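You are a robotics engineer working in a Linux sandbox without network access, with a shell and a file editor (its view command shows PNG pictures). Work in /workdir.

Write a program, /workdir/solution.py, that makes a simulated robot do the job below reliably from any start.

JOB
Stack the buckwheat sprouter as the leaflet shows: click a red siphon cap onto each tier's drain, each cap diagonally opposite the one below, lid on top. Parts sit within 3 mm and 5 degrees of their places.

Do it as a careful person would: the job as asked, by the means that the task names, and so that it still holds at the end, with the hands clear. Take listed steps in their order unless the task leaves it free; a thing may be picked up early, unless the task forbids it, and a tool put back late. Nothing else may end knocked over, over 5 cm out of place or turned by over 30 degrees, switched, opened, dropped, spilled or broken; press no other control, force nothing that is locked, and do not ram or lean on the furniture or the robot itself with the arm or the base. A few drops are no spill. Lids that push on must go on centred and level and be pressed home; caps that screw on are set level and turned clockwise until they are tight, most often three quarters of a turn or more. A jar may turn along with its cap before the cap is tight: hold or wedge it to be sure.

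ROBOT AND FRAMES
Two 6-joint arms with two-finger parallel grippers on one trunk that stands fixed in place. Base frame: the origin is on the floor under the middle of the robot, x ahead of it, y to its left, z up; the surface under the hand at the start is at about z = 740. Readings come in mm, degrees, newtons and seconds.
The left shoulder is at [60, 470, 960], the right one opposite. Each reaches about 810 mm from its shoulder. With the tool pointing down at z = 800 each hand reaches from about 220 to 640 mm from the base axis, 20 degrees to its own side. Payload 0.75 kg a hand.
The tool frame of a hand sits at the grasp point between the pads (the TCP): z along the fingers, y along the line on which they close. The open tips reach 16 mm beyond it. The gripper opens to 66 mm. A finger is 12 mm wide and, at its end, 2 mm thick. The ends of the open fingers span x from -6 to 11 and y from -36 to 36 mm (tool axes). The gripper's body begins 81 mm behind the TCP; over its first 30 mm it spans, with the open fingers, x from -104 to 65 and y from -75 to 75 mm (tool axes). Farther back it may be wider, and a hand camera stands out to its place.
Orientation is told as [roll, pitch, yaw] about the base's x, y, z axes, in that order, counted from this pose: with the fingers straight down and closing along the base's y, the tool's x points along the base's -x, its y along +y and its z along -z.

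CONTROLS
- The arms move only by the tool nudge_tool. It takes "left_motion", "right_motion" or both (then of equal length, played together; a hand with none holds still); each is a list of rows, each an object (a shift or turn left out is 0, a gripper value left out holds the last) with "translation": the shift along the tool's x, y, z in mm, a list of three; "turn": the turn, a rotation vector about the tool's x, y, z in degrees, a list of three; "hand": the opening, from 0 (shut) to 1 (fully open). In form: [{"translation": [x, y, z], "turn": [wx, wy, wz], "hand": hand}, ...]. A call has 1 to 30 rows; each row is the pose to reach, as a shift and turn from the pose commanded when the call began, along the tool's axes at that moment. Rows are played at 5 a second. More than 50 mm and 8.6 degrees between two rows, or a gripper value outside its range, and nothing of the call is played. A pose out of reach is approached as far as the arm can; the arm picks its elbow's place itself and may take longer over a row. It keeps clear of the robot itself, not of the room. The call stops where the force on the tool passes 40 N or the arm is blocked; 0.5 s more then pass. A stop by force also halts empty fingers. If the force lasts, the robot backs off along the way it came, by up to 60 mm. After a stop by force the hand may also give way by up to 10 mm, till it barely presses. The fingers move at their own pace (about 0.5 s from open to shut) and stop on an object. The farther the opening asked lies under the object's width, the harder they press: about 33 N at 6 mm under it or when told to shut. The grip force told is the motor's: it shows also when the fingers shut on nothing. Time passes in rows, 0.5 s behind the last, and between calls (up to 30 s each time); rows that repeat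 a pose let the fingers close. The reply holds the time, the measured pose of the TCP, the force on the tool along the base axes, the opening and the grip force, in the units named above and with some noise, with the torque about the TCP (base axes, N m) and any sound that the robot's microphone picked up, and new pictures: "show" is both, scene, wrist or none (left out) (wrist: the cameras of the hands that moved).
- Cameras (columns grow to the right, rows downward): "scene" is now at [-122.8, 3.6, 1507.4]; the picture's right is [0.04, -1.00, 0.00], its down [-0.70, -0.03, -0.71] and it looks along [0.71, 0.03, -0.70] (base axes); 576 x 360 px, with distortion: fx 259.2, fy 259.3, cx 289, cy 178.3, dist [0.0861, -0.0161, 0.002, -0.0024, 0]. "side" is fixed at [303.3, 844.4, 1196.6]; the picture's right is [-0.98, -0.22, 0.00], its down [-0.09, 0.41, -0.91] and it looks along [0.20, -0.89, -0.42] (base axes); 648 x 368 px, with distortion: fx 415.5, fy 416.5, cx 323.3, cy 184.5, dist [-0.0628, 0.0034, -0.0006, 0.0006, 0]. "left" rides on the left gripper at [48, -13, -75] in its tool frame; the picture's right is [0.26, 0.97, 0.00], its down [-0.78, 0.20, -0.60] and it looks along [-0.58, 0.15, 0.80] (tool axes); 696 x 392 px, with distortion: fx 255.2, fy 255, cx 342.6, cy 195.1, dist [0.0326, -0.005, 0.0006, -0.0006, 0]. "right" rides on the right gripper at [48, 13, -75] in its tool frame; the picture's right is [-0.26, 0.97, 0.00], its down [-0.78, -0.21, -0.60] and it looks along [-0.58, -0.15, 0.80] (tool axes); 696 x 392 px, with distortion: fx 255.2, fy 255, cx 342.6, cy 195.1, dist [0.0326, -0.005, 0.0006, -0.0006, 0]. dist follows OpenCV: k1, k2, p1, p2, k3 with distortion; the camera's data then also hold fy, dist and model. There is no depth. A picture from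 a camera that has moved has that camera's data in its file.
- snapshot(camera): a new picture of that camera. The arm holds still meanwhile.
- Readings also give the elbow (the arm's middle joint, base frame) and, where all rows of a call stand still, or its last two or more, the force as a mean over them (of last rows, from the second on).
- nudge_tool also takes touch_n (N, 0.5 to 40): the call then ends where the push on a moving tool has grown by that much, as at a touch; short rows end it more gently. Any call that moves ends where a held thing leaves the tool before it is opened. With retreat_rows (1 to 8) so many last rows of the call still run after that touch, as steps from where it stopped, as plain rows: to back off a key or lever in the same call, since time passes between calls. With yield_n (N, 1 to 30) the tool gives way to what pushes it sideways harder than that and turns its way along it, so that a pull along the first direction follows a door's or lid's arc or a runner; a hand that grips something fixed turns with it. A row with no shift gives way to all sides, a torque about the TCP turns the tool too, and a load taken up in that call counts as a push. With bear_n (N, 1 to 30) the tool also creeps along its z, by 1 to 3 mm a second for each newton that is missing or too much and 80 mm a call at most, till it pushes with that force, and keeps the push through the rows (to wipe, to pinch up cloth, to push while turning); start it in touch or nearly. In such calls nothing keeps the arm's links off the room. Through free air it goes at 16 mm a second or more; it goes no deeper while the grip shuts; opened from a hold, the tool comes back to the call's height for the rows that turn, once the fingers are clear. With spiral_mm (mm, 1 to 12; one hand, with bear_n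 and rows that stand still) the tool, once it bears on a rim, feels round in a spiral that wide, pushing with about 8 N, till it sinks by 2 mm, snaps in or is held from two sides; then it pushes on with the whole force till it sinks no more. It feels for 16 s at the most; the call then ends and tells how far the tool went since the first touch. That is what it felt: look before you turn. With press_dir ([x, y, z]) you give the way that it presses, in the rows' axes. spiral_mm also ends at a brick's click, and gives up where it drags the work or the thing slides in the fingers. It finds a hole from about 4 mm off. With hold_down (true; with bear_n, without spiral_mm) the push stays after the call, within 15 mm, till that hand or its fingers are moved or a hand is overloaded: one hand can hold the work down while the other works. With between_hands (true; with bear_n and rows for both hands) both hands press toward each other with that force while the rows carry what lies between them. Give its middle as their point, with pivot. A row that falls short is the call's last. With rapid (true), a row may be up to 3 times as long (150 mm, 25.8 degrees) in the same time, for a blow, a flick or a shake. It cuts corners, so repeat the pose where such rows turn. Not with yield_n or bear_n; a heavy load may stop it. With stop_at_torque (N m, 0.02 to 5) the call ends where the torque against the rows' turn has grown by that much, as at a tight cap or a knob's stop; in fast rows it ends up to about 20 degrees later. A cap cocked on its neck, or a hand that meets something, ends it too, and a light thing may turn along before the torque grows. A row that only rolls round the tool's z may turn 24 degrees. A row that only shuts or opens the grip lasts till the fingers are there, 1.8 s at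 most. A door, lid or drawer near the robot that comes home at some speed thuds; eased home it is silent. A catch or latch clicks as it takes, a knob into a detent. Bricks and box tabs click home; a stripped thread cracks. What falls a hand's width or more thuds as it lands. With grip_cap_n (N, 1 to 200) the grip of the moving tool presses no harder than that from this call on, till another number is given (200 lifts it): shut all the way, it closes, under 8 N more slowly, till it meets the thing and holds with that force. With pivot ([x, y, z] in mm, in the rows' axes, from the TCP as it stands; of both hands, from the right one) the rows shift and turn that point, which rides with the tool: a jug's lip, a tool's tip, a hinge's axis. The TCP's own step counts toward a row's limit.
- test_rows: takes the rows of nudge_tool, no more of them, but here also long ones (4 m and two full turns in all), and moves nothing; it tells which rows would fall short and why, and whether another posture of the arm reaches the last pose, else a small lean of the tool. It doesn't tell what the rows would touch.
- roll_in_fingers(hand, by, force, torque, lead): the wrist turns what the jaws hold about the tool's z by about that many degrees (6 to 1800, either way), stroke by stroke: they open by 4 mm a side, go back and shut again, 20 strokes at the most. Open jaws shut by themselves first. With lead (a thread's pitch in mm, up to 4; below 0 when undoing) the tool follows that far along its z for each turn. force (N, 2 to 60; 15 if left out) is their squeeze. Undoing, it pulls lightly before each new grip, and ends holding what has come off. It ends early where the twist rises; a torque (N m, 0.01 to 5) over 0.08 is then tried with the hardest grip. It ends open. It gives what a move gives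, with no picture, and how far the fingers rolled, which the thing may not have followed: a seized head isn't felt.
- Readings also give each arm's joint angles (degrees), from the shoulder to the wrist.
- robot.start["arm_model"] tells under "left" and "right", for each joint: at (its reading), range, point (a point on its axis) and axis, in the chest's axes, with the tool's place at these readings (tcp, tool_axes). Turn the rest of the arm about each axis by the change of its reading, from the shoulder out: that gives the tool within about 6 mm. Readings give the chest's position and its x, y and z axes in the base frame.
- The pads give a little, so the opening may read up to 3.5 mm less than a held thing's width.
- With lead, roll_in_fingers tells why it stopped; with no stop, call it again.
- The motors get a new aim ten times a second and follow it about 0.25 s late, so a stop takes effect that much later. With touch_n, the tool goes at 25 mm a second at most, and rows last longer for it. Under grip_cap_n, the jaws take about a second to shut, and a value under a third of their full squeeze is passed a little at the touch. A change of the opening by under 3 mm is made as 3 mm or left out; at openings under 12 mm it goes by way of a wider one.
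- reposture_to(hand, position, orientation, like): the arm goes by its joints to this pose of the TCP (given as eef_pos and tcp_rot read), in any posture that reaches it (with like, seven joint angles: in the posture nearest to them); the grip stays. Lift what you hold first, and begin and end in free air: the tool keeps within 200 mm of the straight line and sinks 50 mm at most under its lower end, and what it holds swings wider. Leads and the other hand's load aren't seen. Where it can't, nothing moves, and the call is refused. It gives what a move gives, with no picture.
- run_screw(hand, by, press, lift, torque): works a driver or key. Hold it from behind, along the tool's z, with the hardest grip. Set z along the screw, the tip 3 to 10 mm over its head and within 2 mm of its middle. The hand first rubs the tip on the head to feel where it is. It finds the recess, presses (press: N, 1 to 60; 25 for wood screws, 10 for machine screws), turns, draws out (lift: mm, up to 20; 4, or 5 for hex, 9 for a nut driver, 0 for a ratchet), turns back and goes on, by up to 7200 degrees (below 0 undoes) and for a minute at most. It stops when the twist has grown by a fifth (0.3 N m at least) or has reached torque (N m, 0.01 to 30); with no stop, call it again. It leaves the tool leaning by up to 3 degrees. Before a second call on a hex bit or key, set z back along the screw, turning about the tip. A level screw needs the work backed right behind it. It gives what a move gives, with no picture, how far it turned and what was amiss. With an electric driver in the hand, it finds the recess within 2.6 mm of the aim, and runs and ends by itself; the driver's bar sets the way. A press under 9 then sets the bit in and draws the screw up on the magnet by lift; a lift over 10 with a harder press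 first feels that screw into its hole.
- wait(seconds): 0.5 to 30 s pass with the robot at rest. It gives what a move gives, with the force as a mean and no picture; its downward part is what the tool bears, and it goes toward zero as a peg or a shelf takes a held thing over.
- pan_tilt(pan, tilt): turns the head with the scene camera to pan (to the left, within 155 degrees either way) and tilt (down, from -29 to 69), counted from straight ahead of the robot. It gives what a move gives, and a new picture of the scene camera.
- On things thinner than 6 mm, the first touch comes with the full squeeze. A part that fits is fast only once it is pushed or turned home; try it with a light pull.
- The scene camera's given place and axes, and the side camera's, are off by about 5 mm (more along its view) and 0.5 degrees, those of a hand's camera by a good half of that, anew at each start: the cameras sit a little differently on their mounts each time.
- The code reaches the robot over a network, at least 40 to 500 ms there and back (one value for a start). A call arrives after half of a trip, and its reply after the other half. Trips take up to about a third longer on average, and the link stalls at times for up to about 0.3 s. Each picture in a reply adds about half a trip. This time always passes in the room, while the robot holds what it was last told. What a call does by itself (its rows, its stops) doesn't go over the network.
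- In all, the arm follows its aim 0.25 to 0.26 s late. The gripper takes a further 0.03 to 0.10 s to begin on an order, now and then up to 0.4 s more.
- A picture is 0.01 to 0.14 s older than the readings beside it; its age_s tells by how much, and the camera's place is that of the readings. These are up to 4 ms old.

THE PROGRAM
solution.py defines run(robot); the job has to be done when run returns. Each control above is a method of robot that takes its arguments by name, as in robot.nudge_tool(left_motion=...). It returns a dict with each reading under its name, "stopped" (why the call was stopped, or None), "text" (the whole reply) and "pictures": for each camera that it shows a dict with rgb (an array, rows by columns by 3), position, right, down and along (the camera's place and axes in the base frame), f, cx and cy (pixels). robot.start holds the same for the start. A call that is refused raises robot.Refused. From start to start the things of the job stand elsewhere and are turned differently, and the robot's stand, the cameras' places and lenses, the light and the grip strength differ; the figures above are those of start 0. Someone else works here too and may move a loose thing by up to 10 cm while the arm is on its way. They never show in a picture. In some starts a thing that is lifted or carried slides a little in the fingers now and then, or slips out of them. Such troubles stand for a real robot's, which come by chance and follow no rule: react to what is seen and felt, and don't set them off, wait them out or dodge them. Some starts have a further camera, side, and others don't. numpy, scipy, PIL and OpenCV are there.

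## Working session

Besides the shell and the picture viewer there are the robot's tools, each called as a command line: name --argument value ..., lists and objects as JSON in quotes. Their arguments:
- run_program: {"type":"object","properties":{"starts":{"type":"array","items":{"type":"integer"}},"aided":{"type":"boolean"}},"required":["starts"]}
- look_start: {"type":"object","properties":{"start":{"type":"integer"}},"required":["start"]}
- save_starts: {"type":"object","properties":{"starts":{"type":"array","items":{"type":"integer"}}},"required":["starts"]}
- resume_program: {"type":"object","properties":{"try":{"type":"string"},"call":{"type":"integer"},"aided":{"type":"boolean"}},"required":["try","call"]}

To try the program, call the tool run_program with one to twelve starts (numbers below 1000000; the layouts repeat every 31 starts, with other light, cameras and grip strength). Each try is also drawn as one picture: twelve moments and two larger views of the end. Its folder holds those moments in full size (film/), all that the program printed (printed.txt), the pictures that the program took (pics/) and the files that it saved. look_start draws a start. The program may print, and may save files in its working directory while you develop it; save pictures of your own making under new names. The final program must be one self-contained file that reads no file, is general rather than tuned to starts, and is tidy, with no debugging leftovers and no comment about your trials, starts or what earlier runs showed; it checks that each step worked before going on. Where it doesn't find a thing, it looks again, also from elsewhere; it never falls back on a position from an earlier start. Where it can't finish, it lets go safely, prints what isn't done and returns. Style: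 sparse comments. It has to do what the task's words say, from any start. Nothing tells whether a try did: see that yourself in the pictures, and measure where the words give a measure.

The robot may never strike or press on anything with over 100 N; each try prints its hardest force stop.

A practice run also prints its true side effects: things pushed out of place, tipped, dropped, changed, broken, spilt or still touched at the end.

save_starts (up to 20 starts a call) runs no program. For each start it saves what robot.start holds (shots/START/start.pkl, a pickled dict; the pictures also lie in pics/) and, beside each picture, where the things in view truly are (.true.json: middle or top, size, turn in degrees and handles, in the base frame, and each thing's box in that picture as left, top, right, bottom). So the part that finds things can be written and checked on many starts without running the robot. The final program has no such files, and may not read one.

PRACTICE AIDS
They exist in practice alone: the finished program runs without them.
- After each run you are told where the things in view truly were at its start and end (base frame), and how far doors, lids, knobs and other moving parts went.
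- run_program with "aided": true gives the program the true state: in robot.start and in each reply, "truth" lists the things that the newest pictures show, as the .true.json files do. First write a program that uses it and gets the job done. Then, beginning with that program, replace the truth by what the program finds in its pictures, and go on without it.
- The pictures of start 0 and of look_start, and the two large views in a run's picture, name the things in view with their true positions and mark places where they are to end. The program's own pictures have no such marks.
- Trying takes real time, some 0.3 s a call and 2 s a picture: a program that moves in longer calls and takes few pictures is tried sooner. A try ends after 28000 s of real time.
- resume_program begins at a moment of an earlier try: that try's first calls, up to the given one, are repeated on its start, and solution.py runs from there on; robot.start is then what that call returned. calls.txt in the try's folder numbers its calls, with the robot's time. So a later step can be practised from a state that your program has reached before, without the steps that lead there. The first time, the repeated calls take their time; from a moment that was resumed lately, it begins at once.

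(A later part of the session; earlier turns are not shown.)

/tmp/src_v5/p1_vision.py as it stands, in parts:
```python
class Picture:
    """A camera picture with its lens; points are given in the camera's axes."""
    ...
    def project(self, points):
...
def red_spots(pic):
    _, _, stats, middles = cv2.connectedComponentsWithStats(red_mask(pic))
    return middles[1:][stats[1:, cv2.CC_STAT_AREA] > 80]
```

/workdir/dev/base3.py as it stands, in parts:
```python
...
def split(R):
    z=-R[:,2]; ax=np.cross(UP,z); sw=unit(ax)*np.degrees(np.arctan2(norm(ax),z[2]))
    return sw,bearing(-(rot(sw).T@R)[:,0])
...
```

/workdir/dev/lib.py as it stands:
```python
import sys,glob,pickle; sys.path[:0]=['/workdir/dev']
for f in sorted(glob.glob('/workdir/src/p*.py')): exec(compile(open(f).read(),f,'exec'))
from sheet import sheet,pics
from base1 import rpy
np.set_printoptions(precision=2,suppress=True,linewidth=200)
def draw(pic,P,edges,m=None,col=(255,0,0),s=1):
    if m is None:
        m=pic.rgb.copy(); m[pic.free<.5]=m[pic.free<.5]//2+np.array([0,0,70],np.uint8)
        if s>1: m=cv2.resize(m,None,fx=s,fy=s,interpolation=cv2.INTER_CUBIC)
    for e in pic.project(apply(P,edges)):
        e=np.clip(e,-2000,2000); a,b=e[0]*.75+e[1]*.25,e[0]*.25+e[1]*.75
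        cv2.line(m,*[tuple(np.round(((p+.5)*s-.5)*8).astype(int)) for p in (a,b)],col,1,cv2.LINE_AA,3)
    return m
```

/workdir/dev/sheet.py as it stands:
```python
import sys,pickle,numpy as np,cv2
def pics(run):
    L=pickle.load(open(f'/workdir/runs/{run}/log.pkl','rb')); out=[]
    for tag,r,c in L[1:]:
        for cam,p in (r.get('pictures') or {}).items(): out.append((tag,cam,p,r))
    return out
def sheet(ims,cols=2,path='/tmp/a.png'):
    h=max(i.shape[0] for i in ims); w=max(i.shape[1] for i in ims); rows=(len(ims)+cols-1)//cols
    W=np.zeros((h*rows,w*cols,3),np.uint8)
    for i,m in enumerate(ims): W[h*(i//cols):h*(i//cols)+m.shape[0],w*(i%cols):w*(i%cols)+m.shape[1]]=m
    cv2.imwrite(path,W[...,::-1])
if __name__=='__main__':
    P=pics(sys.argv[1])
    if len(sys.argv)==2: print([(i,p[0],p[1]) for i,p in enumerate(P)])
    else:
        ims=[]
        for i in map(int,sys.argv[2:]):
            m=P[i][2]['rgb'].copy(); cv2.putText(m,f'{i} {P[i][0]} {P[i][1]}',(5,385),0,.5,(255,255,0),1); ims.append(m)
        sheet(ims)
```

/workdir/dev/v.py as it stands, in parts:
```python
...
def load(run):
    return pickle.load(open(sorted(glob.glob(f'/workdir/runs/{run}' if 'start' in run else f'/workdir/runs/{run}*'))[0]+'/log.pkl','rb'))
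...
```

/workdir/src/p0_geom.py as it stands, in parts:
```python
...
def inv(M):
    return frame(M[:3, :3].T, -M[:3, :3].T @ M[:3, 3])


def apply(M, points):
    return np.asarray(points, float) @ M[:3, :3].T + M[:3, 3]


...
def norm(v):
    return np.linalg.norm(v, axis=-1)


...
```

run_program --starts '[100,101,102,103,104,105,106,107,108,109,110,111]'

```text
start 100: the program ran to its end; ended at 636 s after 284 calls; force stops 0; side effects: none; picture: runs/026_start100/film.png
truly, at the start (base frame, mm): sprouting tier middle [480.0, 208.0, 763.0], turned -2.0 degrees; sprouting tier middle [626.0, 228.0, 763.0], turned -92.0 degrees; sprouting tier middle [589.0, -391.0, 763.0], turned 175.0 degrees; sprouter lid middle [446.0, -369.0, 760.0], turned -95.0 degrees; sprouter drip basin middle [521.0, -75.0, 758.0], turned 84.0 degrees; siphon cap middle [455.0, 339.0, 753.0], turned -92.0 degrees; siphon cap middle [510.0, 337.0, 753.0], turned -92.0 degrees; siphon cap middle [436.0, -484.0, 753.0], turned -95.0 degrees; sprouter parts tray middle [552.0, 251.0, 745.0], turned -92.0 degrees; sprouter fittings tray middle [512.0, -415.0, 745.0], turned -95.0 degrees
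truly, at the end (base frame, mm): sprouting tier middle [311.0, -3.0, 789.0], turned -90.0 degrees; sprouting tier middle [312.0, -4.0, 853.0], turned -90.0 degrees; sprouting tier middle [311.0, -3.0, 821.0], turned 90.0 degrees; sprouter lid middle [312.0, -3.0, 882.0], turned 0.0 degrees; sprouter drip basin middle [311.0, -4.0, 758.0], turned 180.0 degrees; siphon cap middle [281.0, 27.0, 821.0], turned -122.0 degrees; siphon cap middle [342.0, -34.0, 853.0], turned 175.0 degrees; siphon cap middle [341.0, -33.0, 789.0], turned -35.0 degrees; brown gift box lid flap middle [315.0, -689.0, 741.0], turned to 0.0 degrees (shut 90.0, open 0.0); sprouter fittings tray middle [512.0, -415.0, 745.0], turned -95.0 degrees; brown gift box left lid wing middle [215.0, -782.0, 741.0], turned to 0.0 degrees (shut 90.0, open 0.0); brown gift box lid middle [315.0, -785.0, 741.0], turned to 0.0 degrees (shut 90.0, open 0.0); brown gift box right lid wing middle [415.0, -782.0, 741.0], turned to 0.0 degrees (shut 90.0, open 0.0); brown gift box back wall middle [315.0, -886.0, 741.0], turned to -0.0 degrees (shut 90.0, open 0.0); brown gift box left back ear middle [205.0, -886.0, 741.0], turned to 0.0 degrees (shut 90.0, open 0.0)
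truly, parts that move: brown gift box lid flap turns from 90 (shut) to 0 (open) degrees: 0 at the start, 0 to 0 on the way, 0 at the end; brown gift box left lid wing turns from 90 (shut) to 0 (open) degrees: 0 at the start, 0 to 0 on the way, 0 at the end; brown gift box lid turns from 90 (shut) to 0 (open) degrees: 0 at the start, 0 to 0 on the way, 0 at the end; brown gift box right lid wing turns from 90 (shut) to 0 (open) degrees: 0 at the start, 0 to 0 on the way, 0 at the end; brown gift box back wall turns from 90 (shut) to 0 (open) degrees: -0 at the start, -0 to -0 on the way, -0 at the end; brown gift box left back ear turns from 90 (shut) to 0 (open) degrees: 0 at the start, 0 to 0 on the way, 0 at the end; brown gift box right back ear turns from 90 (shut) to 0 (open) degrees: 0 at the start, 0 to 0 on the way, 0 at the end
The sprouter is stacked.

start 101: the program ran to its end; ended at 612 s after 275 calls; force stops 0; side effects: none; picture: runs/026_start101/film.png
truly, at the start (base frame, mm): sprouting tier middle [475.0, 236.0, 763.0], turned -4.0 degrees; sprouting tier middle [621.0, 251.0, 763.0], turned -94.0 degrees; sprouting tier middle [578.0, -301.0, 763.0], turned -176.0 degrees; sprouter lid middle [432.0, -303.0, 760.0], turned -86.0 degrees; sprouter drip basin middle [587.0, -27.0, 758.0], turned -27.0 degrees; siphon cap middle [454.0, 368.0, 753.0], turned -94.0 degrees; siphon cap middle [509.0, 364.0, 753.0], turned -94.0 degrees; siphon cap middle [441.0, -417.0, 753.0], turned -86.0 degrees; sprouter parts tray middle [548.0, 276.0, 745.0], turned -94.0 degrees; sprouter fittings tray middle [505.0, -337.0, 745.0], turned -86.0 degrees
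truly, at the end (base frame, mm): sprouting tier middle [299.0, -2.0, 789.0], turned -91.0 degrees; sprouting tier middle [299.0, -2.0, 853.0], turned -90.0 degrees; sprouting tier middle [298.0, -2.0, 821.0], turned 90.0 degrees; sprouter lid middle [300.0, -2.0, 882.0], turned 0.0 degrees; sprouter drip basin middle [299.0, -3.0, 758.0], turned -91.0 degrees; siphon cap middle [329.0, -32.0, 853.0], turned 144.0 degrees; siphon cap middle [329.0, -33.0, 789.0], turned -27.0 degrees; brown gift box lid flap middle [315.0, -639.0, 741.0], turned to 0.0 degrees (shut 90.0, open 0.0); brown gift box left lid wing middle [215.0, -732.0, 741.0], turned to 0.0 degrees (shut 90.0, open 0.0); brown gift box lid middle [315.0, -735.0, 741.0], turned to 0.0 degrees (shut 90.0, open 0.0); brown gift box right lid wing middle [415.0, -732.0, 741.0], turned to 0.0 degrees (shut 90.0, open 0.0); sprouter fittings tray middle [505.0, -337.0, 745.0], turned -86.0 degrees; brown gift box back wall middle [315.0, -836.0, 741.0], turned to -0.0 degrees (shut 90.0, open 0.0); brown gift box left back ear middle [205.0, -836.0, 741.0], turned to 0.0 degrees (shut 90.0, open 0.0); granola bar middle [510.0, -770.0, 748.0], turned -87.0 degrees; brown gift box right back ear middle [425.0, -836.0, 741.0], turned to 0.0 degrees (shut 90.0, open 0.0)
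truly, parts that move: brown gift box lid flap turns from 90 (shut) to 0 (open) degrees: 0 at the start, 0 to 0 on the way, 0 at the end; brown gift box lid turns from 90 (shut) to 0 (open) degrees: 0 at the start, 0 to 0 on the way, 0 at the end; brown gift box left lid wing turns from 90 (shut) to 0 (open) degrees: 0 at the start, 0 to 0 on the way, 0 at the end; brown gift box right lid wing turns from 90 (shut) to 0 (open) degrees: 0 at the start, 0 to 0 on the way, 0 at the end; brown gift box back wall turns from 90 (shut) to 0 (open) degrees: -0 at the start, -0 to -0 on the way, -0 at the end; brown gift box left back ear turns from 90 (shut) to 0 (open) degrees: 0 at the start, 0 to 0 on the way, 0 at the end; brown gift box right back ear turns from 90 (shut) to 0 (open) degrees: 0 at the start, 0 to 0 on the way, 0 at the end
The sprouter is stacked.

start 102: the program ran to its end; ended at 608 s after 277 calls; force stops 0; side effects: none; picture: runs/026_start102/film.png
truly, at the start (base frame, mm): sprouting tier middle [482.0, 201.0, 763.0], turned 0.0 degrees; sprouting tier middle [627.0, 225.0, 763.0], turned -90.0 degrees; sprouting tier middle [590.0, -342.0, 763.0], turned 177.0 degrees; sprouter lid middle [446.0, -325.0, 760.0], turned -93.0 degrees; sprouter drip basin middle [556.0, -10.0, 758.0], turned 87.0 degrees; siphon cap middle [453.0, 332.0, 753.0], turned -90.0 degrees; siphon cap middle [508.0, 331.0, 753.0], turned -90.0 degrees; siphon cap middle [440.0, -439.0, 753.0], turned -93.0 degrees; sprouter parts tray middle [552.0, 246.0, 745.0], turned -90.0 degrees
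truly, at the end (base frame, mm): sprouting tier middle [301.0, 0.0, 789.0], turned -180.0 degrees; sprouting tier middle [301.0, 0.0, 821.0], turned 0.0 degrees; sprouting tier middle [302.0, 0.0, 853.0], turned 180.0 degrees; sprouter lid middle [303.0, 0.0, 882.0], turned 0.0 degrees; sprouter drip basin middle [301.0, 0.0, 758.0], turned -180.0 degrees; siphon cap middle [331.0, 30.0, 821.0], turned -122.0 degrees; siphon cap middle [272.0, -30.0, 853.0], turned -120.0 degrees; siphon cap middle [272.0, -31.0, 789.0], turned -33.0 degrees; brown gift box lid flap middle [315.0, -689.0, 741.0], turned to 0.0 degrees (shut 90.0, open 0.0); brown gift box left lid wing middle [215.0, -782.0, 741.0], turned to 0.0 degrees (shut 90.0, open 0.0); brown gift box lid middle [315.0, -785.0, 741.0], turned to 0.0 degrees (shut 90.0, open 0.0); sprouter fittings tray middle [514.0, -368.0, 745.0], turned -93.0 degrees; brown gift box right lid wing middle [415.0, -782.0, 741.0], turned to 0.0 degrees (shut 90.0, open 0.0); brown gift box back wall middle [315.0, -886.0, 741.0], turned to -0.0 degrees (shut 90.0, open 0.0); brown gift box left back ear middle [205.0, -886.0, 741.0], turned to 0.0 degrees (shut 90.0, open 0.0)
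truly, parts that move: brown gift box lid flap turns from 90 (shut) to 0 (open) degrees: 0 at the start, 0 to 0 on the way, 0 at the end; brown gift box left lid wing turns from 90 (shut) to 0 (open) degrees: 0 at the start, 0 to 0 on the way, 0 at the end; brown gift box lid turns from 90 (shut) to 0 (open) degrees: 0 at the start, 0 to 0 on the way, 0 at the end; brown gift box right lid wing turns from 90 (shut) to 0 (open) degrees: 0 at the start, 0 to 0 on the way, 0 at the end; brown gift box back wall turns from 90 (shut) to 0 (open) degrees: -0 at the start, -0 to -0 on the way, -0 at the end; brown gift box left back ear turns from 90 (shut) to 0 (open) degrees: 0 at the start, 0 to 0 on the way, 0 at the end; brown gift box right back ear turns from 90 (shut) to 0 (open) degrees: 0 at the start, 0 to 0 on the way, 0 at the end
The sprouter is stacked.

start 103: the program ran to its end; ended at 651 s after 256 calls; force stops 0; side effects: none; picture: runs/026_start103/film.png
truly, at the start (base frame, mm): sprouting tier middle [472.0, 203.0, 763.0], turned -4.0 degrees; sprouting tier middle [619.0, 217.0, 763.0], turned -94.0 degrees; sprouting tier middle [596.0, -331.0, 763.0], turned -177.0 degrees; sprouter lid middle [451.0, -330.0, 760.0], turned -87.0 degrees; sprouter drip basin middle [493.0, -71.0, 758.0], turned -29.0 degrees; siphon cap middle [452.0, 335.0, 753.0], turned -94.0 degrees; siphon cap middle [507.0, 330.0, 753.0], turned -94.0 degrees; siphon cap middle [458.0, -444.0, 753.0], turned -87.0 degrees; sprouter parts tray middle [546.0, 242.0, 745.0], turned -94.0 degrees; sprouter fittings tray middle [523.0, -365.0, 745.0], turned -87.0 degrees
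truly, at the end (base frame, mm): sprouting tier middle [303.0, -5.0, 789.0], turned -90.0 degrees; sprouting tier middle [304.0, -5.0, 853.0], turned -90.0 degrees; sprouting tier middle [303.0, -5.0, 821.0], turned 90.0 degrees; sprouter lid middle [304.0, -5.0, 882.0], turned 0.0 degrees; sprouter drip basin middle [302.0, -4.0, 758.0], turned 90.0 degrees; siphon cap middle [273.0, 25.0, 821.0], turned -126.0 degrees; siphon cap middle [333.0, -36.0, 853.0], turned 145.0 degrees; siphon cap middle [332.0, -35.0, 789.0], turned -27.0 degrees; brown gift box lid flap middle [315.0, -689.0, 741.0], turned to 0.0 degrees (shut 90.0, open 0.0); brown gift box left lid wing middle [215.0, -782.0, 741.0], turned to 0.0 degrees (shut 90.0, open 0.0); brown gift box lid middle [315.0, -785.0, 741.0], turned to 0.0 degrees (shut 90.0, open 0.0); sprouter fittings tray middle [523.0, -365.0, 745.0], turned -87.0 degrees; brown gift box right lid wing middle [415.0, -782.0, 741.0], turned to 0.0 degrees (shut 90.0, open 0.0); brown gift box back wall middle [315.0, -886.0, 741.0], turned to -0.0 degrees (shut 90.0, open 0.0); brown gift box left back ear middle [205.0, -886.0, 741.0], turned to 0.0 degrees (shut 90.0, open 0.0)
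truly, parts that move: brown gift box lid flap turns from 90 (shut) to 0 (open) degrees: 0 at the start, 0 to 0 on the way, 0 at the end; brown gift box left lid wing turns from 90 (shut) to 0 (open) degrees: 0 at the start, 0 to 0 on the way, 0 at the end; brown gift box lid turns from 90 (shut) to 0 (open) degrees: 0 at the start, 0 to 0 on the way, 0 at the end; brown gift box right lid wing turns from 90 (shut) to 0 (open) degrees: 0 at the start, 0 to 0 on the way, 0 at the end; brown gift box back wall turns from 90 (shut) to 0 (open) degrees: -0 at the start, -0 to -0 on the way, -0 at the end; brown gift box left back ear turns from 90 (shut) to 0 (open) degrees: 0 at the start, 0 to 0 on the way, 0 at the end; brown gift box right back ear turns from 90 (shut) to 0 (open) degrees: 0 at the start, 0 to 0 on the way, 0 at the end
The sprouter is stacked.

start 104: the program ran to its end; ended at 591 s after 261 calls; force stops 0; side effects: none; picture: runs/026_start104/film.png
truly, at the start (base frame, mm): sprouting tier middle [485.0, 290.0, 763.0], turned 0.0 degrees; sprouting tier middle [630.0, 315.0, 763.0], turned -90.0 degrees; sprouting tier middle [578.0, -226.0, 763.0], turned -166.0 degrees; sprouter lid middle [434.0, -251.0, 760.0], turned -76.0 degrees; sprouter drip basin middle [534.0, 49.0, 758.0], turned 125.0 degrees; siphon cap middle [455.0, 420.0, 753.0], turned -90.0 degrees; siphon cap middle [510.0, 420.0, 753.0], turned -90.0 degrees; siphon cap middle [462.0, -362.0, 753.0], turned -76.0 degrees; sprouter parts tray middle [555.0, 335.0, 745.0], turned -90.0 degrees; sprouter fittings tray middle [512.0, -273.0, 745.0], turned -76.0 degrees
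truly, at the end (base frame, mm): sprouting tier middle [300.0, -3.0, 821.0], turned 0.0 degrees; sprouting tier middle [300.0, -4.0, 853.0], turned -180.0 degrees; sprouting tier middle [300.0, -3.0, 789.0], turned -180.0 degrees; sprouter lid middle [300.0, -3.0, 882.0], turned 0.0 degrees; sprouter drip basin middle [300.0, -3.0, 758.0], turned 0.0 degrees; siphon cap middle [330.0, 27.0, 821.0], turned -150.0 degrees; siphon cap middle [270.0, -33.0, 789.0], turned -150.0 degrees; siphon cap middle [270.0, -34.0, 853.0], turned -16.0 degrees; brown gift box lid flap middle [315.0, -589.0, 741.0], turned to 0.0 degrees (shut 90.0, open 0.0); brown gift box left lid wing middle [215.0, -682.0, 741.0], turned to 0.0 degrees (shut 90.0, open 0.0); brown gift box lid middle [315.0, -685.0, 741.0], turned to 0.0 degrees (shut 90.0, open 0.0); brown gift box right lid wing middle [415.0, -682.0, 741.0], turned to 0.0 degrees (shut 90.0, open 0.0); brown gift box back wall middle [315.0, -786.0, 741.0], turned to -0.0 degrees (shut 90.0, open 0.0); brown gift box left back ear middle [205.0, -786.0, 741.0], turned to 0.0 degrees (shut 90.0, open 0.0); granola bar middle [510.0, -720.0, 748.0], turned -87.0 degrees; brown gift box right back ear middle [425.0, -786.0, 741.0], turned to 0.0 degrees (shut 90.0, open 0.0)
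truly, parts that move: brown gift box lid flap turns from 90 (shut) to 0 (open) degrees: 0 at the start, 0 to 0 on the way, 0 at the end; brown gift box lid turns from 90 (shut) to 0 (open) degrees: 0 at the start, 0 to 0 on the way, 0 at the end; brown gift box left lid wing turns from 90 (shut) to 0 (open) degrees: 0 at the start, 0 to 0 on the way, 0 at the end; brown gift box right lid wing turns from 90 (shut) to 0 (open) degrees: 0 at the start, 0 to 0 on the way, 0 at the end; brown gift box back wall turns from 90 (shut) to 0 (open) degrees: -0 at the start, -0 to -0 on the way, -0 at the end; brown gift box left back ear turns from 90 (shut) to 0 (open) degrees: 0 at the start, 0 to 0 on the way, 0 at the end; brown gift box right back ear turns from 90 (shut) to 0 (open) degrees: 0 at the start, 0 to 0 on the way, 0 at the end
The sprouter is stacked.

start 105: the program ran to its end; ended at 704 s after 283 calls; force stops 0; side effects: none; picture: runs/026_start105/film.png
truly, at the start (base frame, mm): sprouting tier middle [466.0, 232.0, 763.0], turned -8.0 degrees; sprouting tier middle [613.0, 238.0, 763.0], turned -98.0 degrees; sprouting tier middle [605.0, -325.0, 763.0], turned -175.0 degrees; sprouter lid middle [460.0, -328.0, 760.0], turned -85.0 degrees; sprouter drip basin middle [538.0, -77.0, 758.0], turned 72.0 degrees; siphon cap middle [453.0, 365.0, 753.0], turned -98.0 degrees; siphon cap middle [508.0, 358.0, 753.0], turned -98.0 degrees; siphon cap middle [470.0, -442.0, 753.0], turned -85.0 degrees; sprouter parts tray middle [541.0, 267.0, 745.0], turned -98.0 degrees
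truly, at the end (base frame, mm): sprouting tier middle [308.0, 1.0, 789.0], turned -90.0 degrees; sprouting tier middle [308.0, 2.0, 853.0], turned -90.0 degrees; sprouting tier middle [308.0, 2.0, 821.0], turned 90.0 degrees; sprouter lid middle [309.0, 2.0, 882.0], turned 0.0 degrees; sprouter drip basin middle [308.0, 1.0, 758.0], turned -180.0 degrees; siphon cap middle [338.0, -28.0, 853.0], turned -68.0 degrees; siphon cap middle [278.0, 32.0, 821.0], turned -158.0 degrees; siphon cap middle [338.0, -28.0, 789.0], turned -26.0 degrees; brown gift box lid flap middle [315.0, -689.0, 741.0], turned to 0.0 degrees (shut 90.0, open 0.0); brown gift box left lid wing middle [215.0, -782.0, 741.0], turned to 0.0 degrees (shut 90.0, open 0.0); brown gift box lid middle [315.0, -785.0, 741.0], turned to 0.0 degrees (shut 90.0, open 0.0); brown gift box right lid wing middle [416.0, -782.0, 741.0], turned to 0.0 degrees (shut 90.0, open 0.0); sprouter fittings tray middle [533.0, -362.0, 745.0], turned -85.0 degrees; sprouter parts tray middle [541.0, 267.0, 745.0], turned -98.0 degrees; brown gift box back wall middle [315.0, -886.0, 741.0], turned to -0.0 degrees (shut 90.0, open 0.0); brown gift box left back ear middle [205.0, -886.0, 741.0], turned to 0.0 degrees (shut 90.0, open 0.0)
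truly, parts that move: brown gift box lid flap turns from 90 (shut) to 0 (open) degrees: 0 at the start, 0 to 0 on the way, 0 at the end; brown gift box left lid wing turns from 90 (shut) to 0 (open) degrees: 0 at the start, 0 to 0 on the way, 0 at the end; brown gift box lid turns from 90 (shut) to 0 (open) degrees: 0 at the start, 0 to 0 on the way, 0 at the end; brown gift box right lid wing turns from 90 (shut) to 0 (open) degrees: 0 at the start, 0 to 0 on the way, 0 at the end; brown gift box back wall turns from 90 (shut) to 0 (open) degrees: -0 at the start, -0 to -0 on the way, -0 at the end; brown gift box right back ear turns from 90 (shut) to 0 (open) degrees: 0 at the start, 0 to 0 on the way, 0 at the end; brown gift box left back ear turns from 90 (shut) to 0 (open) degrees: 0 at the start, 0 to 0 on the way, 0 at the end
The sprouter is stacked.

start 106: the program ran to its end; ended at 611 s after 287 calls; force stops 0; side effects: none; picture: runs/026_start106/film.png
truly, at the start (base frame, mm): sprouting tier middle [485.0, 290.0, 763.0], turned 0.0 degrees; sprouting tier middle [630.0, 315.0, 763.0], turned -90.0 degrees; sprouting tier middle [613.0, -266.0, 763.0], turned 179.0 degrees; sprouter lid middle [468.0, -254.0, 760.0], turned -91.0 degrees; sprouter drip basin middle [531.0, -3.0, 758.0], turned -132.0 degrees; siphon cap middle [455.0, 420.0, 753.0], turned -90.0 degrees; siphon cap middle [510.0, 420.0, 753.0], turned -90.0 degrees; siphon cap middle [466.0, -369.0, 753.0], turned -91.0 degrees; sprouter parts tray middle [555.0, 335.0, 745.0], turned -90.0 degrees; sprouter fittings tray middle [537.0, -295.0, 745.0], turned -91.0 degrees
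truly, at the end (base frame, mm): sprouting tier middle [300.0, -1.0, 789.0], turned 180.0 degrees; sprouting tier middle [300.0, -1.0, 821.0], turned 0.0 degrees; sprouting tier middle [300.0, 0.0, 853.0], turned -180.0 degrees; sprouter lid middle [301.0, 0.0, 882.0], turned 0.0 degrees; sprouter drip basin middle [299.0, 0.0, 758.0], turned 180.0 degrees; siphon cap middle [330.0, 29.0, 821.0], turned -141.0 degrees; siphon cap middle [270.0, -31.0, 789.0], turned -150.0 degrees; siphon cap middle [270.0, -31.0, 853.0], turned -32.0 degrees; brown gift box lid flap middle [315.0, -589.0, 741.0], turned to 0.0 degrees (shut 90.0, open 0.0); brown gift box left lid wing middle [215.0, -682.0, 741.0], turned to 0.0 degrees (shut 90.0, open 0.0); brown gift box lid middle [315.0, -685.0, 741.0], turned to 0.0 degrees (shut 90.0, open 0.0); brown gift box right lid wing middle [415.0, -682.0, 741.0], turned to 0.0 degrees (shut 90.0, open 0.0); brown gift box back wall middle [315.0, -786.0, 741.0], turned to -0.0 degrees (shut 90.0, open 0.0); brown gift box left back ear middle [205.0, -786.0, 741.0], turned to 0.0 degrees (shut 90.0, open 0.0); brown gift box right back ear middle [425.0, -786.0, 741.0], turned to 0.0 degrees (shut 90.0, open 0.0); granola bar middle [510.0, -720.0, 748.0], turned -87.0 degrees
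truly, parts that move: brown gift box lid flap turns from 90 (shut) to 0 (open) degrees: 0 at the start, 0 to 0 on the way, 0 at the end; brown gift box left lid wing turns from 90 (shut) to 0 (open) degrees: 0 at the start, 0 to 0 on the way, 0 at the end; brown gift box lid turns from 90 (shut) to 0 (open) degrees: 0 at the start, 0 to 0 on the way, 0 at the end; brown gift box right lid wing turns from 90 (shut) to 0 (open) degrees: 0 at the start, 0 to 0 on the way, 0 at the end; brown gift box back wall turns from 90 (shut) to 0 (open) degrees: -0 at the start, -0 to -0 on the way, -0 at the end; brown gift box left back ear turns from 90 (shut) to 0 (open) degrees: 0 at the start, 0 to 0 on the way, 0 at the end; brown gift box right back ear turns from 90 (shut) to 0 (open) degrees: 0 at the start, 0 to 0 on the way, 0 at the end
The sprouter is stacked.

start 107: the program ran to its end; ended at 553 s after 258 calls; force stops 0; side effects: none; picture: runs/026_start107/film.png
truly, at the start (base frame, mm): sprouting tier middle [485.0, 240.0, 763.0], turned 0.0 degrees; sprouting tier middle [630.0, 265.0, 763.0], turned -90.0 degrees; sprouting tier middle [618.0, -300.0, 763.0], turned 179.0 degrees; sprouter lid middle [473.0, -287.0, 760.0], turned -91.0 degrees; sprouter drip basin middle [484.0, 41.0, 758.0], turned 51.0 degrees; siphon cap middle [455.0, 370.0, 753.0], turned -90.0 degrees; siphon cap middle [510.0, 370.0, 753.0], turned -90.0 degrees; siphon cap middle [471.0, -402.0, 753.0], turned -91.0 degrees; sprouter parts tray middle [555.0, 285.0, 745.0], turned -90.0 degrees
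truly, at the end (base frame, mm): sprouting tier middle [300.0, 0.0, 789.0], turned -90.0 degrees; sprouting tier middle [301.0, -1.0, 853.0], turned -90.0 degrees; sprouting tier middle [300.0, 0.0, 821.0], turned 90.0 degrees; sprouter lid middle [301.0, 0.0, 882.0], turned 0.0 degrees; sprouter drip basin middle [301.0, 0.0, 758.0], turned 90.0 degrees; siphon cap middle [331.0, -31.0, 853.0], turned 150.0 degrees; siphon cap middle [270.0, 30.0, 821.0], turned -149.0 degrees; siphon cap middle [330.0, -30.0, 789.0], turned -31.0 degrees; brown gift box lid flap middle [315.0, -639.0, 741.0], turned to 0.0 degrees (shut 90.0, open 0.0); brown gift box left lid wing middle [215.0, -732.0, 741.0], turned to 0.0 degrees (shut 90.0, open 0.0); brown gift box lid middle [315.0, -735.0, 741.0], turned to 0.0 degrees (shut 90.0, open 0.0); brown gift box right lid wing middle [415.0, -732.0, 741.0], turned to 0.0 degrees (shut 90.0, open 0.0); brown gift box back wall middle [315.0, -836.0, 741.0], turned to -0.0 degrees (shut 90.0, open 0.0); brown gift box left back ear middle [205.0, -836.0, 741.0], turned to 0.0 degrees (shut 90.0, open 0.0); sprouter fittings tray middle [542.0, -328.0, 745.0], turned -91.0 degrees; granola bar middle [510.0, -770.0, 748.0], turned -87.0 degrees
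truly, parts that move: brown gift box lid flap turns from 90 (shut) to 0 (open) degrees: 0 at the start, 0 to 0 on the way, 0 at the end; brown gift box left lid wing turns from 90 (shut) to 0 (open) degrees: 0 at the start, 0 to 0 on the way, 0 at the end; brown gift box lid turns from 90 (shut) to 0 (open) degrees: 0 at the start, 0 to 0 on the way, 0 at the end; brown gift box right lid wing turns from 90 (shut) to 0 (open) degrees: 0 at the start, 0 to 0 on the way, 0 at the end; brown gift box back wall turns from 90 (shut) to 0 (open) degrees: -0 at the start, -0 to -0 on the way, -0 at the end; brown gift box left back ear turns from 90 (shut) to 0 (open) degrees: 0 at the start, 0 to 0 on the way, 0 at the end; brown gift box right back ear turns from 90 (shut) to 0 (open) degrees: 0 at the start, 0 to 0 on the way, 0 at the end
The sprouter is stacked.

start 108: the program ran to its end; ended at 616 s after 279 calls; force stops 0; side effects: none; picture: runs/026_start108/film.png
truly, at the start (base frame, mm): sprouting tier middle [467.0, 171.0, 763.0], turned -8.0 degrees; sprouting tier middle [614.0, 176.0, 763.0], turned -98.0 degrees; sprouting tier middle [586.0, -353.0, 763.0], turned -167.0 degrees; sprouter lid middle [442.0, -375.0, 760.0], turned -77.0 degrees; sprouter drip basin middle [546.0, -47.0, 758.0], turned 110.0 degrees; siphon cap middle [454.0, 304.0, 753.0], turned -98.0 degrees; siphon cap middle [509.0, 297.0, 753.0], turned -98.0 degrees; siphon cap middle [467.0, -487.0, 753.0], turned -77.0 degrees; sprouter parts tray middle [542.0, 206.0, 745.0], turned -98.0 degrees; sprouter fittings tray middle [519.0, -399.0, 745.0], turned -77.0 degrees
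truly, at the end (base frame, mm): sprouting tier middle [299.0, -4.0, 789.0], turned -180.0 degrees; sprouting tier middle [300.0, -3.0, 821.0], turned 0.0 degrees; sprouting tier middle [300.0, -2.0, 853.0], turned 180.0 degrees; sprouter lid middle [300.0, -2.0, 882.0], turned 0.0 degrees; sprouter drip basin middle [299.0, -3.0, 758.0], turned 90.0 degrees; siphon cap middle [270.0, -32.0, 853.0], turned -130.0 degrees; siphon cap middle [269.0, -34.0, 789.0], turned -16.0 degrees; brown gift box lid flap middle [315.0, -689.0, 741.0], turned to 0.0 degrees (shut 90.0, open 0.0); brown gift box left lid wing middle [215.0, -782.0, 741.0], turned to 0.0 degrees (shut 90.0, open 0.0); brown gift box lid middle [315.0, -785.0, 741.0], turned to 0.0 degrees (shut 90.0, open 0.0); sprouter fittings tray middle [519.0, -399.0, 745.0], turned -77.0 degrees; brown gift box right lid wing middle [415.0, -782.0, 741.0], turned to 0.0 degrees (shut 90.0, open 0.0); brown gift box back wall middle [315.0, -886.0, 741.0], turned to -0.0 degrees (shut 90.0, open 0.0); brown gift box left back ear middle [205.0, -886.0, 741.0], turned to 0.0 degrees (shut 90.0, open 0.0)
truly, parts that move: brown gift box lid flap turns from 90 (shut) to 0 (open) degrees: 0 at the start, 0 to 0 on the way, 0 at the end; brown gift box left lid wing turns from 90 (shut) to 0 (open) degrees: 0 at the start, 0 to 0 on the way, 0 at the end; brown gift box lid turns from 90 (shut) to 0 (open) degrees: 0 at the start, 0 to 0 on the way, 0 at the end; brown gift box right lid wing turns from 90 (shut) to 0 (open) degrees: 0 at the start, 0 to 0 on the way, 0 at the end; brown gift box back wall turns from 90 (shut) to 0 (open) degrees: -0 at the start, -0 to -0 on the way, -0 at the end; brown gift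 box left back ear turns from 90 (shut) to 0 (open) degrees: 0 at the start, 0 to 0 on the way, 0 at the end; brown gift box right back ear turns from 90 (shut) to 0 (open) degrees: 0 at the start, 0 to 0 on the way, 0 at the end
The sprouter is stacked.

start 109: the program ran to its end; ended at 567 s after 255 calls; force stops 0; side effects: none; picture: runs/026_start109/film.png
truly, at the start (base frame, mm): sprouting tier middle [485.0, 227.0, 763.0], turned 2.0 degrees; sprouting tier middle [629.0, 257.0, 763.0], turned -88.0 degrees; sprouting tier middle [594.0, -331.0, 763.0], turned 169.0 degrees; sprouter lid middle [454.0, -292.0, 760.0], turned -101.0 degrees; sprouter drip basin middle [502.0, -69.0, 758.0], turned 69.0 degrees; siphon cap middle [451.0, 356.0, 753.0], turned -88.0 degrees; siphon cap middle [506.0, 358.0, 753.0], turned -88.0 degrees; siphon cap middle [431.0, -405.0, 753.0], turned -101.0 degrees; sprouter parts tray middle [554.0, 275.0, 745.0], turned -88.0 degrees; sprouter fittings tray middle [515.0, -345.0, 745.0], turned -101.0 degrees
truly, at the end (base frame, mm): sprouting tier middle [304.0, -1.0, 789.0], turned -89.0 degrees; sprouting tier middle [304.0, -1.0, 853.0], turned -90.0 degrees; sprouting tier middle [303.0, -1.0, 821.0], turned 91.0 degrees; sprouter lid middle [303.0, 0.0, 882.0], turned 0.0 degrees; sprouter drip basin middle [304.0, -1.0, 758.0], turned -180.0 degrees; siphon cap middle [334.0, -30.0, 853.0], turned -88.0 degrees; siphon cap middle [334.0, -30.0, 789.0], turned -41.0 degrees; brown gift box lid flap middle [315.0, -689.0, 741.0], turned to 0.0 degrees (shut 90.0, open 0.0); brown gift box left lid wing middle [215.0, -782.0, 741.0], turned to 0.0 degrees (shut 90.0, open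 0.0); brown gift box lid middle [315.0, -785.0, 741.0], turned to 0.0 degrees (shut 90.0, open 0.0); sprouter fittings tray middle [515.0, -345.0, 745.0], turned -101.0 degrees; brown gift box right lid wing middle [415.0, -782.0, 741.0], turned to 0.0 degrees (shut 90.0, open 0.0); brown gift box back wall middle [315.0, -886.0, 741.0], turned to -0.0 degrees (shut 90.0, open 0.0); brown gift box left back ear middle [205.0, -886.0, 741.0], turned to 0.0 degrees (shut 90.0, open 0.0); sprouter parts tray middle [554.0, 275.0, 745.0], turned -88.0 degrees
truly, parts that move: brown gift box lid flap turns from 90 (shut) to 0 (open) degrees: 0 at the start, 0 to 0 on the way, 0 at the end; brown gift box left lid wing turns from 90 (shut) to 0 (open) degrees: 0 at the start, 0 to 0 on the way, 0 at the end; brown gift box lid turns from 90 (shut) to 0 (open) degrees: 0 at the start, 0 to 0 on the way, 0 at the end; brown gift box right lid wing turns from 90 (shut) to 0 (open) degrees: 0 at the start, 0 to 0 on the way, 0 at the end; brown gift box back wall turns from 90 (shut) to 0 (open) degrees: -0 at the start, -0 to -0 on the way, -0 at the end; brown gift box left back ear turns from 90 (shut) to 0 (open) degrees: 0 at the start, 0 to 0 on the way, 0 at the end
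The sprouter is stacked.

start 110: the program ran to its end; ended at 519 s after 251 calls; force stops 0; side effects: none; picture: runs/026_start110/film.png
truly, at the start (base frame, mm): sprouting tier middle [484.0, 205.0, 763.0], turned 0.0 degrees; sprouting tier middle [629.0, 229.0, 763.0], turned -90.0 degrees; sprouting tier middle [601.0, -298.0, 763.0], turned 180.0 degrees; sprouter lid middle [456.0, -288.0, 760.0], turned -90.0 degrees; sprouter drip basin middle [579.0, -48.0, 758.0], turned 44.0 degrees; siphon cap middle [454.0, 335.0, 753.0], turned -90.0 degrees; siphon cap middle [509.0, 335.0, 753.0], turned -90.0 degrees; siphon cap middle [456.0, -403.0, 753.0], turned -90.0 degrees; sprouter parts tray middle [554.0, 250.0, 745.0], turned -90.0 degrees
truly, at the end (base frame, mm): sprouting tier middle [299.0, 2.0, 789.0], turned -90.0 degrees; sprouting tier middle [298.0, 1.0, 853.0], turned -91.0 degrees; sprouting tier middle [299.0, 1.0, 821.0], turned 90.0 degrees; sprouter lid middle [299.0, 1.0, 882.0], turned -1.0 degrees; sprouter drip basin middle [300.0, 1.0, 758.0], turned 0.0 degrees; siphon cap middle [269.0, 31.0, 821.0], turned -128.0 degrees; siphon cap middle [328.0, -30.0, 853.0], turned -92.0 degrees; siphon cap middle [329.0, -29.0, 789.0], turned -31.0 degrees; brown gift box lid flap middle [315.0, -639.0, 741.0], turned to 0.0 degrees (shut 90.0, open 0.0); brown gift box left lid wing middle [215.0, -732.0, 741.0], turned to 0.0 degrees (shut 90.0, open 0.0); brown gift box lid middle [315.0, -735.0, 741.0], turned to 0.0 degrees (shut 90.0, open 0.0); brown gift box right lid wing middle [416.0, -732.0, 741.0], turned to 0.0 degrees (shut 90.0, open 0.0); brown gift box back wall middle [315.0, -836.0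, 741.0], turned to -0.0 degrees (shut 90.0, open 0.0); sprouter fittings tray middle [526.0, -329.0, 745.0], turned -90.0 degrees; brown gift box left back ear middle [205.0, -836.0, 741.0], turned to 0.0 degrees (shut 90.0, open 0.0); granola bar middle [510.0, -770.0, 748.0], turned -87.0 degrees
truly, parts that move: brown gift box lid flap turns from 90 (shut) to 0 (open) degrees: 0 at the start, 0 to 0 on the way, 0 at the end; brown gift box left lid wing turns from 90 (shut) to 0 (open) degrees: 0 at the start, 0 to 0 on the way, 0 at the end; brown gift box lid turns from 90 (shut) to 0 (open) degrees: 0 at the start, 0 to 0 on the way, 0 at the end; brown gift box right lid wing turns from 90 (shut) to 0 (open) degrees: 0 at the start, 0 to 0 on the way, 0 at the end; brown gift box back wall turns from 90 (shut) to 0 (open) degrees: -0 at the start, -0 to -0 on the way, -0 at the end; brown gift box left back ear turns from 90 (shut) to 0 (open) degrees: 0 at the start, 0 to 0 on the way, 0 at the end; brown gift box right back ear turns from 90 (shut) to 0 (open) degrees: 0 at the start, 0 to 0 on the way, 0 at the end
The sprouter is stacked.

start 111: the program ran to its end; ended at 633 s after 297 calls; force stops 0; side effects: none; picture: runs/026_start111/film.png
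truly, at the start (base frame, mm): sprouting tier middle [485.0, 290.0, 763.0], turned 0.0 degrees; sprouting tier middle [630.0, 315.0, 763.0], turned -90.0 degrees; sprouting tier middle [602.0, -210.0, 763.0], turned 172.0 degrees; sprouter lid middle [460.0, -179.0, 760.0], turned -98.0 degrees; sprouter drip basin middle [594.0, 83.0, 758.0], turned -10.0 degrees; siphon cap middle [455.0, 420.0, 753.0], turned -90.0 degrees; siphon cap middle [510.0, 420.0, 753.0], turned -90.0 degrees; siphon cap middle [444.0, -293.0, 753.0], turned -98.0 degrees; sprouter parts tray middle [555.0, 335.0, 745.0], turned -90.0 degrees; sprouter fittings tray middle [524.0, -229.0, 745.0], turned -98.0 degrees
truly, at the end (base frame, mm): sprouting tier middle [303.0, -4.0, 821.0], turned -1.0 degrees; sprouting tier middle [303.0, -5.0, 853.0], turned 179.0 degrees; sprouting tier middle [302.0, -5.0, 789.0], turned 179.0 degrees; sprouter lid middle [302.0, -5.0, 882.0], turned -1.0 degrees; sprouter drip basin middle [302.0, -5.0, 758.0], turned -91.0 degrees; siphon cap middle [272.0, -35.0, 853.0], turned -150.0 degrees; siphon cap middle [272.0, -34.0, 789.0], turned -68.0 degrees; brown gift box lid flap middle [315.0, -589.0, 741.0], turned to 0.0 degrees (shut 90.0, open 0.0); brown gift box left lid wing middle [215.0, -682.0, 741.0], turned to 0.0 degrees (shut 90.0, open 0.0); brown gift box lid middle [315.0, -685.0, 741.0], turned to 0.0 degrees (shut 90.0, open 0.0); brown gift box right lid wing middle [416.0, -682.0, 741.0], turned to 0.0 degrees (shut 90.0, open 0.0); brown gift box back wall middle [315.0, -786.0, 741.0], turned to -0.0 degrees (shut 90.0, open 0.0); brown gift box left back ear middle [205.0, -786.0, 741.0], turned to 0.0 degrees (shut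 90.0, open 0.0); granola bar middle [510.0, -720.0, 748.0], turned -87.0 degrees; brown gift box right back ear middle [426.0, -786.0, 741.0], turned to 0.0 degrees (shut 90.0, open 0.0); sprouter parts tray middle [555.0, 335.0, 745.0], turned -90.0 degrees
truly, parts that move: brown gift box lid flap turns from 90 (shut) to 0 (open) degrees: 0 at the start, 0 to 0 on the way, 0 at the end; brown gift box left lid wing turns from 90 (shut) to 0 (open) degrees: 0 at the start, 0 to 0 on the way, 0 at the end; brown gift box lid turns from 90 (shut) to 0 (open) degrees: 0 at the start, 0 to 0 on the way, 0 at the end; brown gift box right lid wing turns from 90 (shut) to 0 (open) degrees: 0 at the start, 0 to 0 on the way, 0 at the end; brown gift box back wall turns from 90 (shut) to 0 (open) degrees: -0 at the start, -0 to -0 on the way, -0 at the end; brown gift box left back ear turns from 90 (shut) to 0 (open) degrees: 0 at the start, 0 to 0 on the way, 0 at the end; brown gift box right back ear turns from 90 (shut) to 0 (open) degrees: 0 at the start, 0 to 0 on the way, 0 at the end
The sprouter is stacked.
```

```bash
cd /workdir; cp solution.py /tmp/solution_026.py; cmp solution.py <(cat src/p*.py) && echo "solution.py = final build"; ls runs/026_start101; ls runs/026_start101/pics | head -8; ls runs/026_start101/pics | wc -l; sed -n '1,6p;100,112p' runs/026_start101/calls.txt | cut -c1-220; for d in runs/026_*; do echo $d $(cat $d/printed.txt) $(grep -ci "snap" $d/calls.txt); grep -iE "stop|thud|left the|refus" $d/calls.txt | cut -c1-200; done
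```

```text
solution.py = final build
calls.txt
film
film.png
pics
printed.txt
solution.py
000_left.json
000_left.png
000_right.json
000_right.png
000_scene.json
000_scene.png
000_side.json
000_side.png
156
1 1.9 s reposture_to
2 4.1 s reposture_to
3 5.4 s pan_tilt
4 12.8 s nudge_tool
5 13.7 s nudge_tool
6 14.7 s nudge_tool
100 253.0 s nudge_tool
101 257.5 s nudge_tool
102 258.4 s nudge_tool
103 261.2 s nudge_tool
104 262.9 s nudge_tool
105 264.5 s nudge_tool
106 266.1 s nudge_tool
107 267.6 s nudge_tool
108 269.9 s nudge_tool
109 273.5 s nudge_tool
110 274.5 s nudge_tool
111 279.3 s nudge_tool
112 280.2 s nudge_tool
runs/026_start100 The sprouter is stacked. 0
runs/026_start101 The sprouter is stacked. 0
runs/026_start102 The sprouter is stacked. 0
runs/026_start103 The sprouter is stacked. 0
runs/026_start104 The sprouter is stacked. 0
runs/026_start105 The sprouter is stacked. 0
runs/026_start106 The sprouter is stacked. 0
runs/026_start107 The sprouter is stacked. 0
runs/026_start108 The sprouter is stacked. 0
runs/026_start109 The sprouter is stacked. 0
runs/026_start110 The sprouter is stacked. 0
runs/026_start111 The sprouter is stacked. 0
```

```bash
cd /workdir; ls runs/026_start101/pics | sed -n '9,14p'; cat runs/026_start101/pics/$(ls runs/026_start101/pics | grep json | sed -n 20p) | head -c 900; echo; cat dev/v.py | head -30
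```

```text
003_scene.json
003_scene.png
007_left.json
007_left.png
010_left.json
010_left.png
{"position": [429.3, -395.4, 855.1], "right": [0.7261, 0.6875, -0.013], "down": [0.536, -0.554, 0.6371], "along": [0.4308, -0.4696, -0.7707], "f": 255.2, "cx": 342.6, "cy": 195.1, "fy": 255.0, "dist": [0.0326, -0.005, 0.0006, -0.0006, 0], "model": "radial", "age_s": 0.026}
from lib import *
def load(run):
    return pickle.load(open(sorted(glob.glob(f'/workdir/runs/{run}' if 'start' in run else f'/workdir/runs/{run}*'))[0]+'/log.pkl','rb'))
def getpic(L,f):
    d=L['pics'][f['pic']]; pic=Picture.__new__(Picture); pic.__dict__.update(d); pic.smooth=cv2.GaussianBlur(pic.rgb.astype(np.float32),(0,0),.6)
    pic.free=np.unpackbits(f['free']).reshape(pic.rgb.shape[:2]).astype(np.float32); return pic
if __name__=='__main__':
    L=load(sys.argv[1]); A=list(map(int,sys.argv[3:]))
    if sys.argv[2]=='c':
        for i in range(A[0],A[1]+1):
            n,kw,r=L['calls'][i-1]; h='left' if 'left_motion' in kw or kw.get('hand')=='left' else 'right'
            print(i,n[:5],h[0],len(kw.get(h+'_motion',[])),r['t'],r[h+'_eef_pos'],r[h+'_tcp_rot'],'F',r[h+'_ft_force'],'o',r[h+'_opening'],r[h+'_gripper_force'],(r['stopped'] or '')[:70])
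    else:
        ims=[]
        for i in A:
            f=L['fits'][i]; pic=getpic(L,f)
            if sys.argv[2]=='z':
                c=pic.project(apply(f['pose'],f['edges'])).mean((0,1)); m=draw(pic,f['pose'],f['edges'],cv2.resize(pic.rgb,None,fx=3,fy=3,interpolation=cv2.INTER_CUBIC),(255,255,0),3); m=cv2.getRectSubPix(m,(330,330),tuple(map(float,c*3)))
            else: m=draw(pic,f['pose'],f['edges'],pic.rgb.copy(),(255,0,255)) if sys.argv[2]=='f' else pic.rgb.copy()
            cv2.putText(m,f"{i} #{f['call']}",(5,m.shape[0]-8),0,.6,(255,255,0),1); ims.append(m)
        sheet(ims,min(len(ims),4 if sys.argv[2]=='z' else 2))

def zoom(L,i,s=6,n=260):
    f=L['fits'][i]; pic=getpic(L,f); c=pic.project(apply(f['pose'],f['edges'])).mean((0,1))
    m=draw(pic,f['pose'],f['edges'],cv2.resize(pic.rgb,None,fx=s,fy=s,interpolation=cv2.INTER_CUBIC),(255,255,0),s); m=cv2.getRectSubPix(m,(n,n),tuple(map(float,c*s)))
    cv2.putText(m,f"{i} {f['support']:.2f}",(5,n-8),0,.6,(255,255,0),1); return m
```

```bash
cd /workdir/dev; cat > up.py <<'EOF'
from lib import *
import json
def pics(run):
    for p in sorted(glob.glob(f'/workdir/runs/{run}/pics/*.png')):
        name=p.split('/')[-1][:-4]
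        if name.endswith(('left','right')) and not name.startswith('000'):
            d=json.load(open(p[:-4]+'.json')); d['rgb']=cv2.imread(p)[...,::-1]
            yield name,Picture(d)
if __name__=='__main__':
    ims=[]
    for a in sys.argv[1:]:
        run,x,y=a.split(','); best=None
        for name,pic in pics(run):
            c=apply(inv(pic.pose),[float(x),float(y),825]); px=pic.project(c)
            if c[2]>30 and norm(c)<260 and any(norm(s-px)<28 for s in red_spots(pic)): best=name,pic,px
        name,pic,px=best; m=pic.rgb.copy(); cv2.circle(m,tuple(map(int,px)),34,(255,255,0),1)
        cv2.putText(m,f'{run} {name}',(5,380),0,.6,(255,255,0),1); ims.append(m)
    sheet(ims,2)
EOF
python3 up.py 026_start101,268,28 026_start108,330,27 026_start109,273,29 026_start111,333,26
```

```text
(no output)
```

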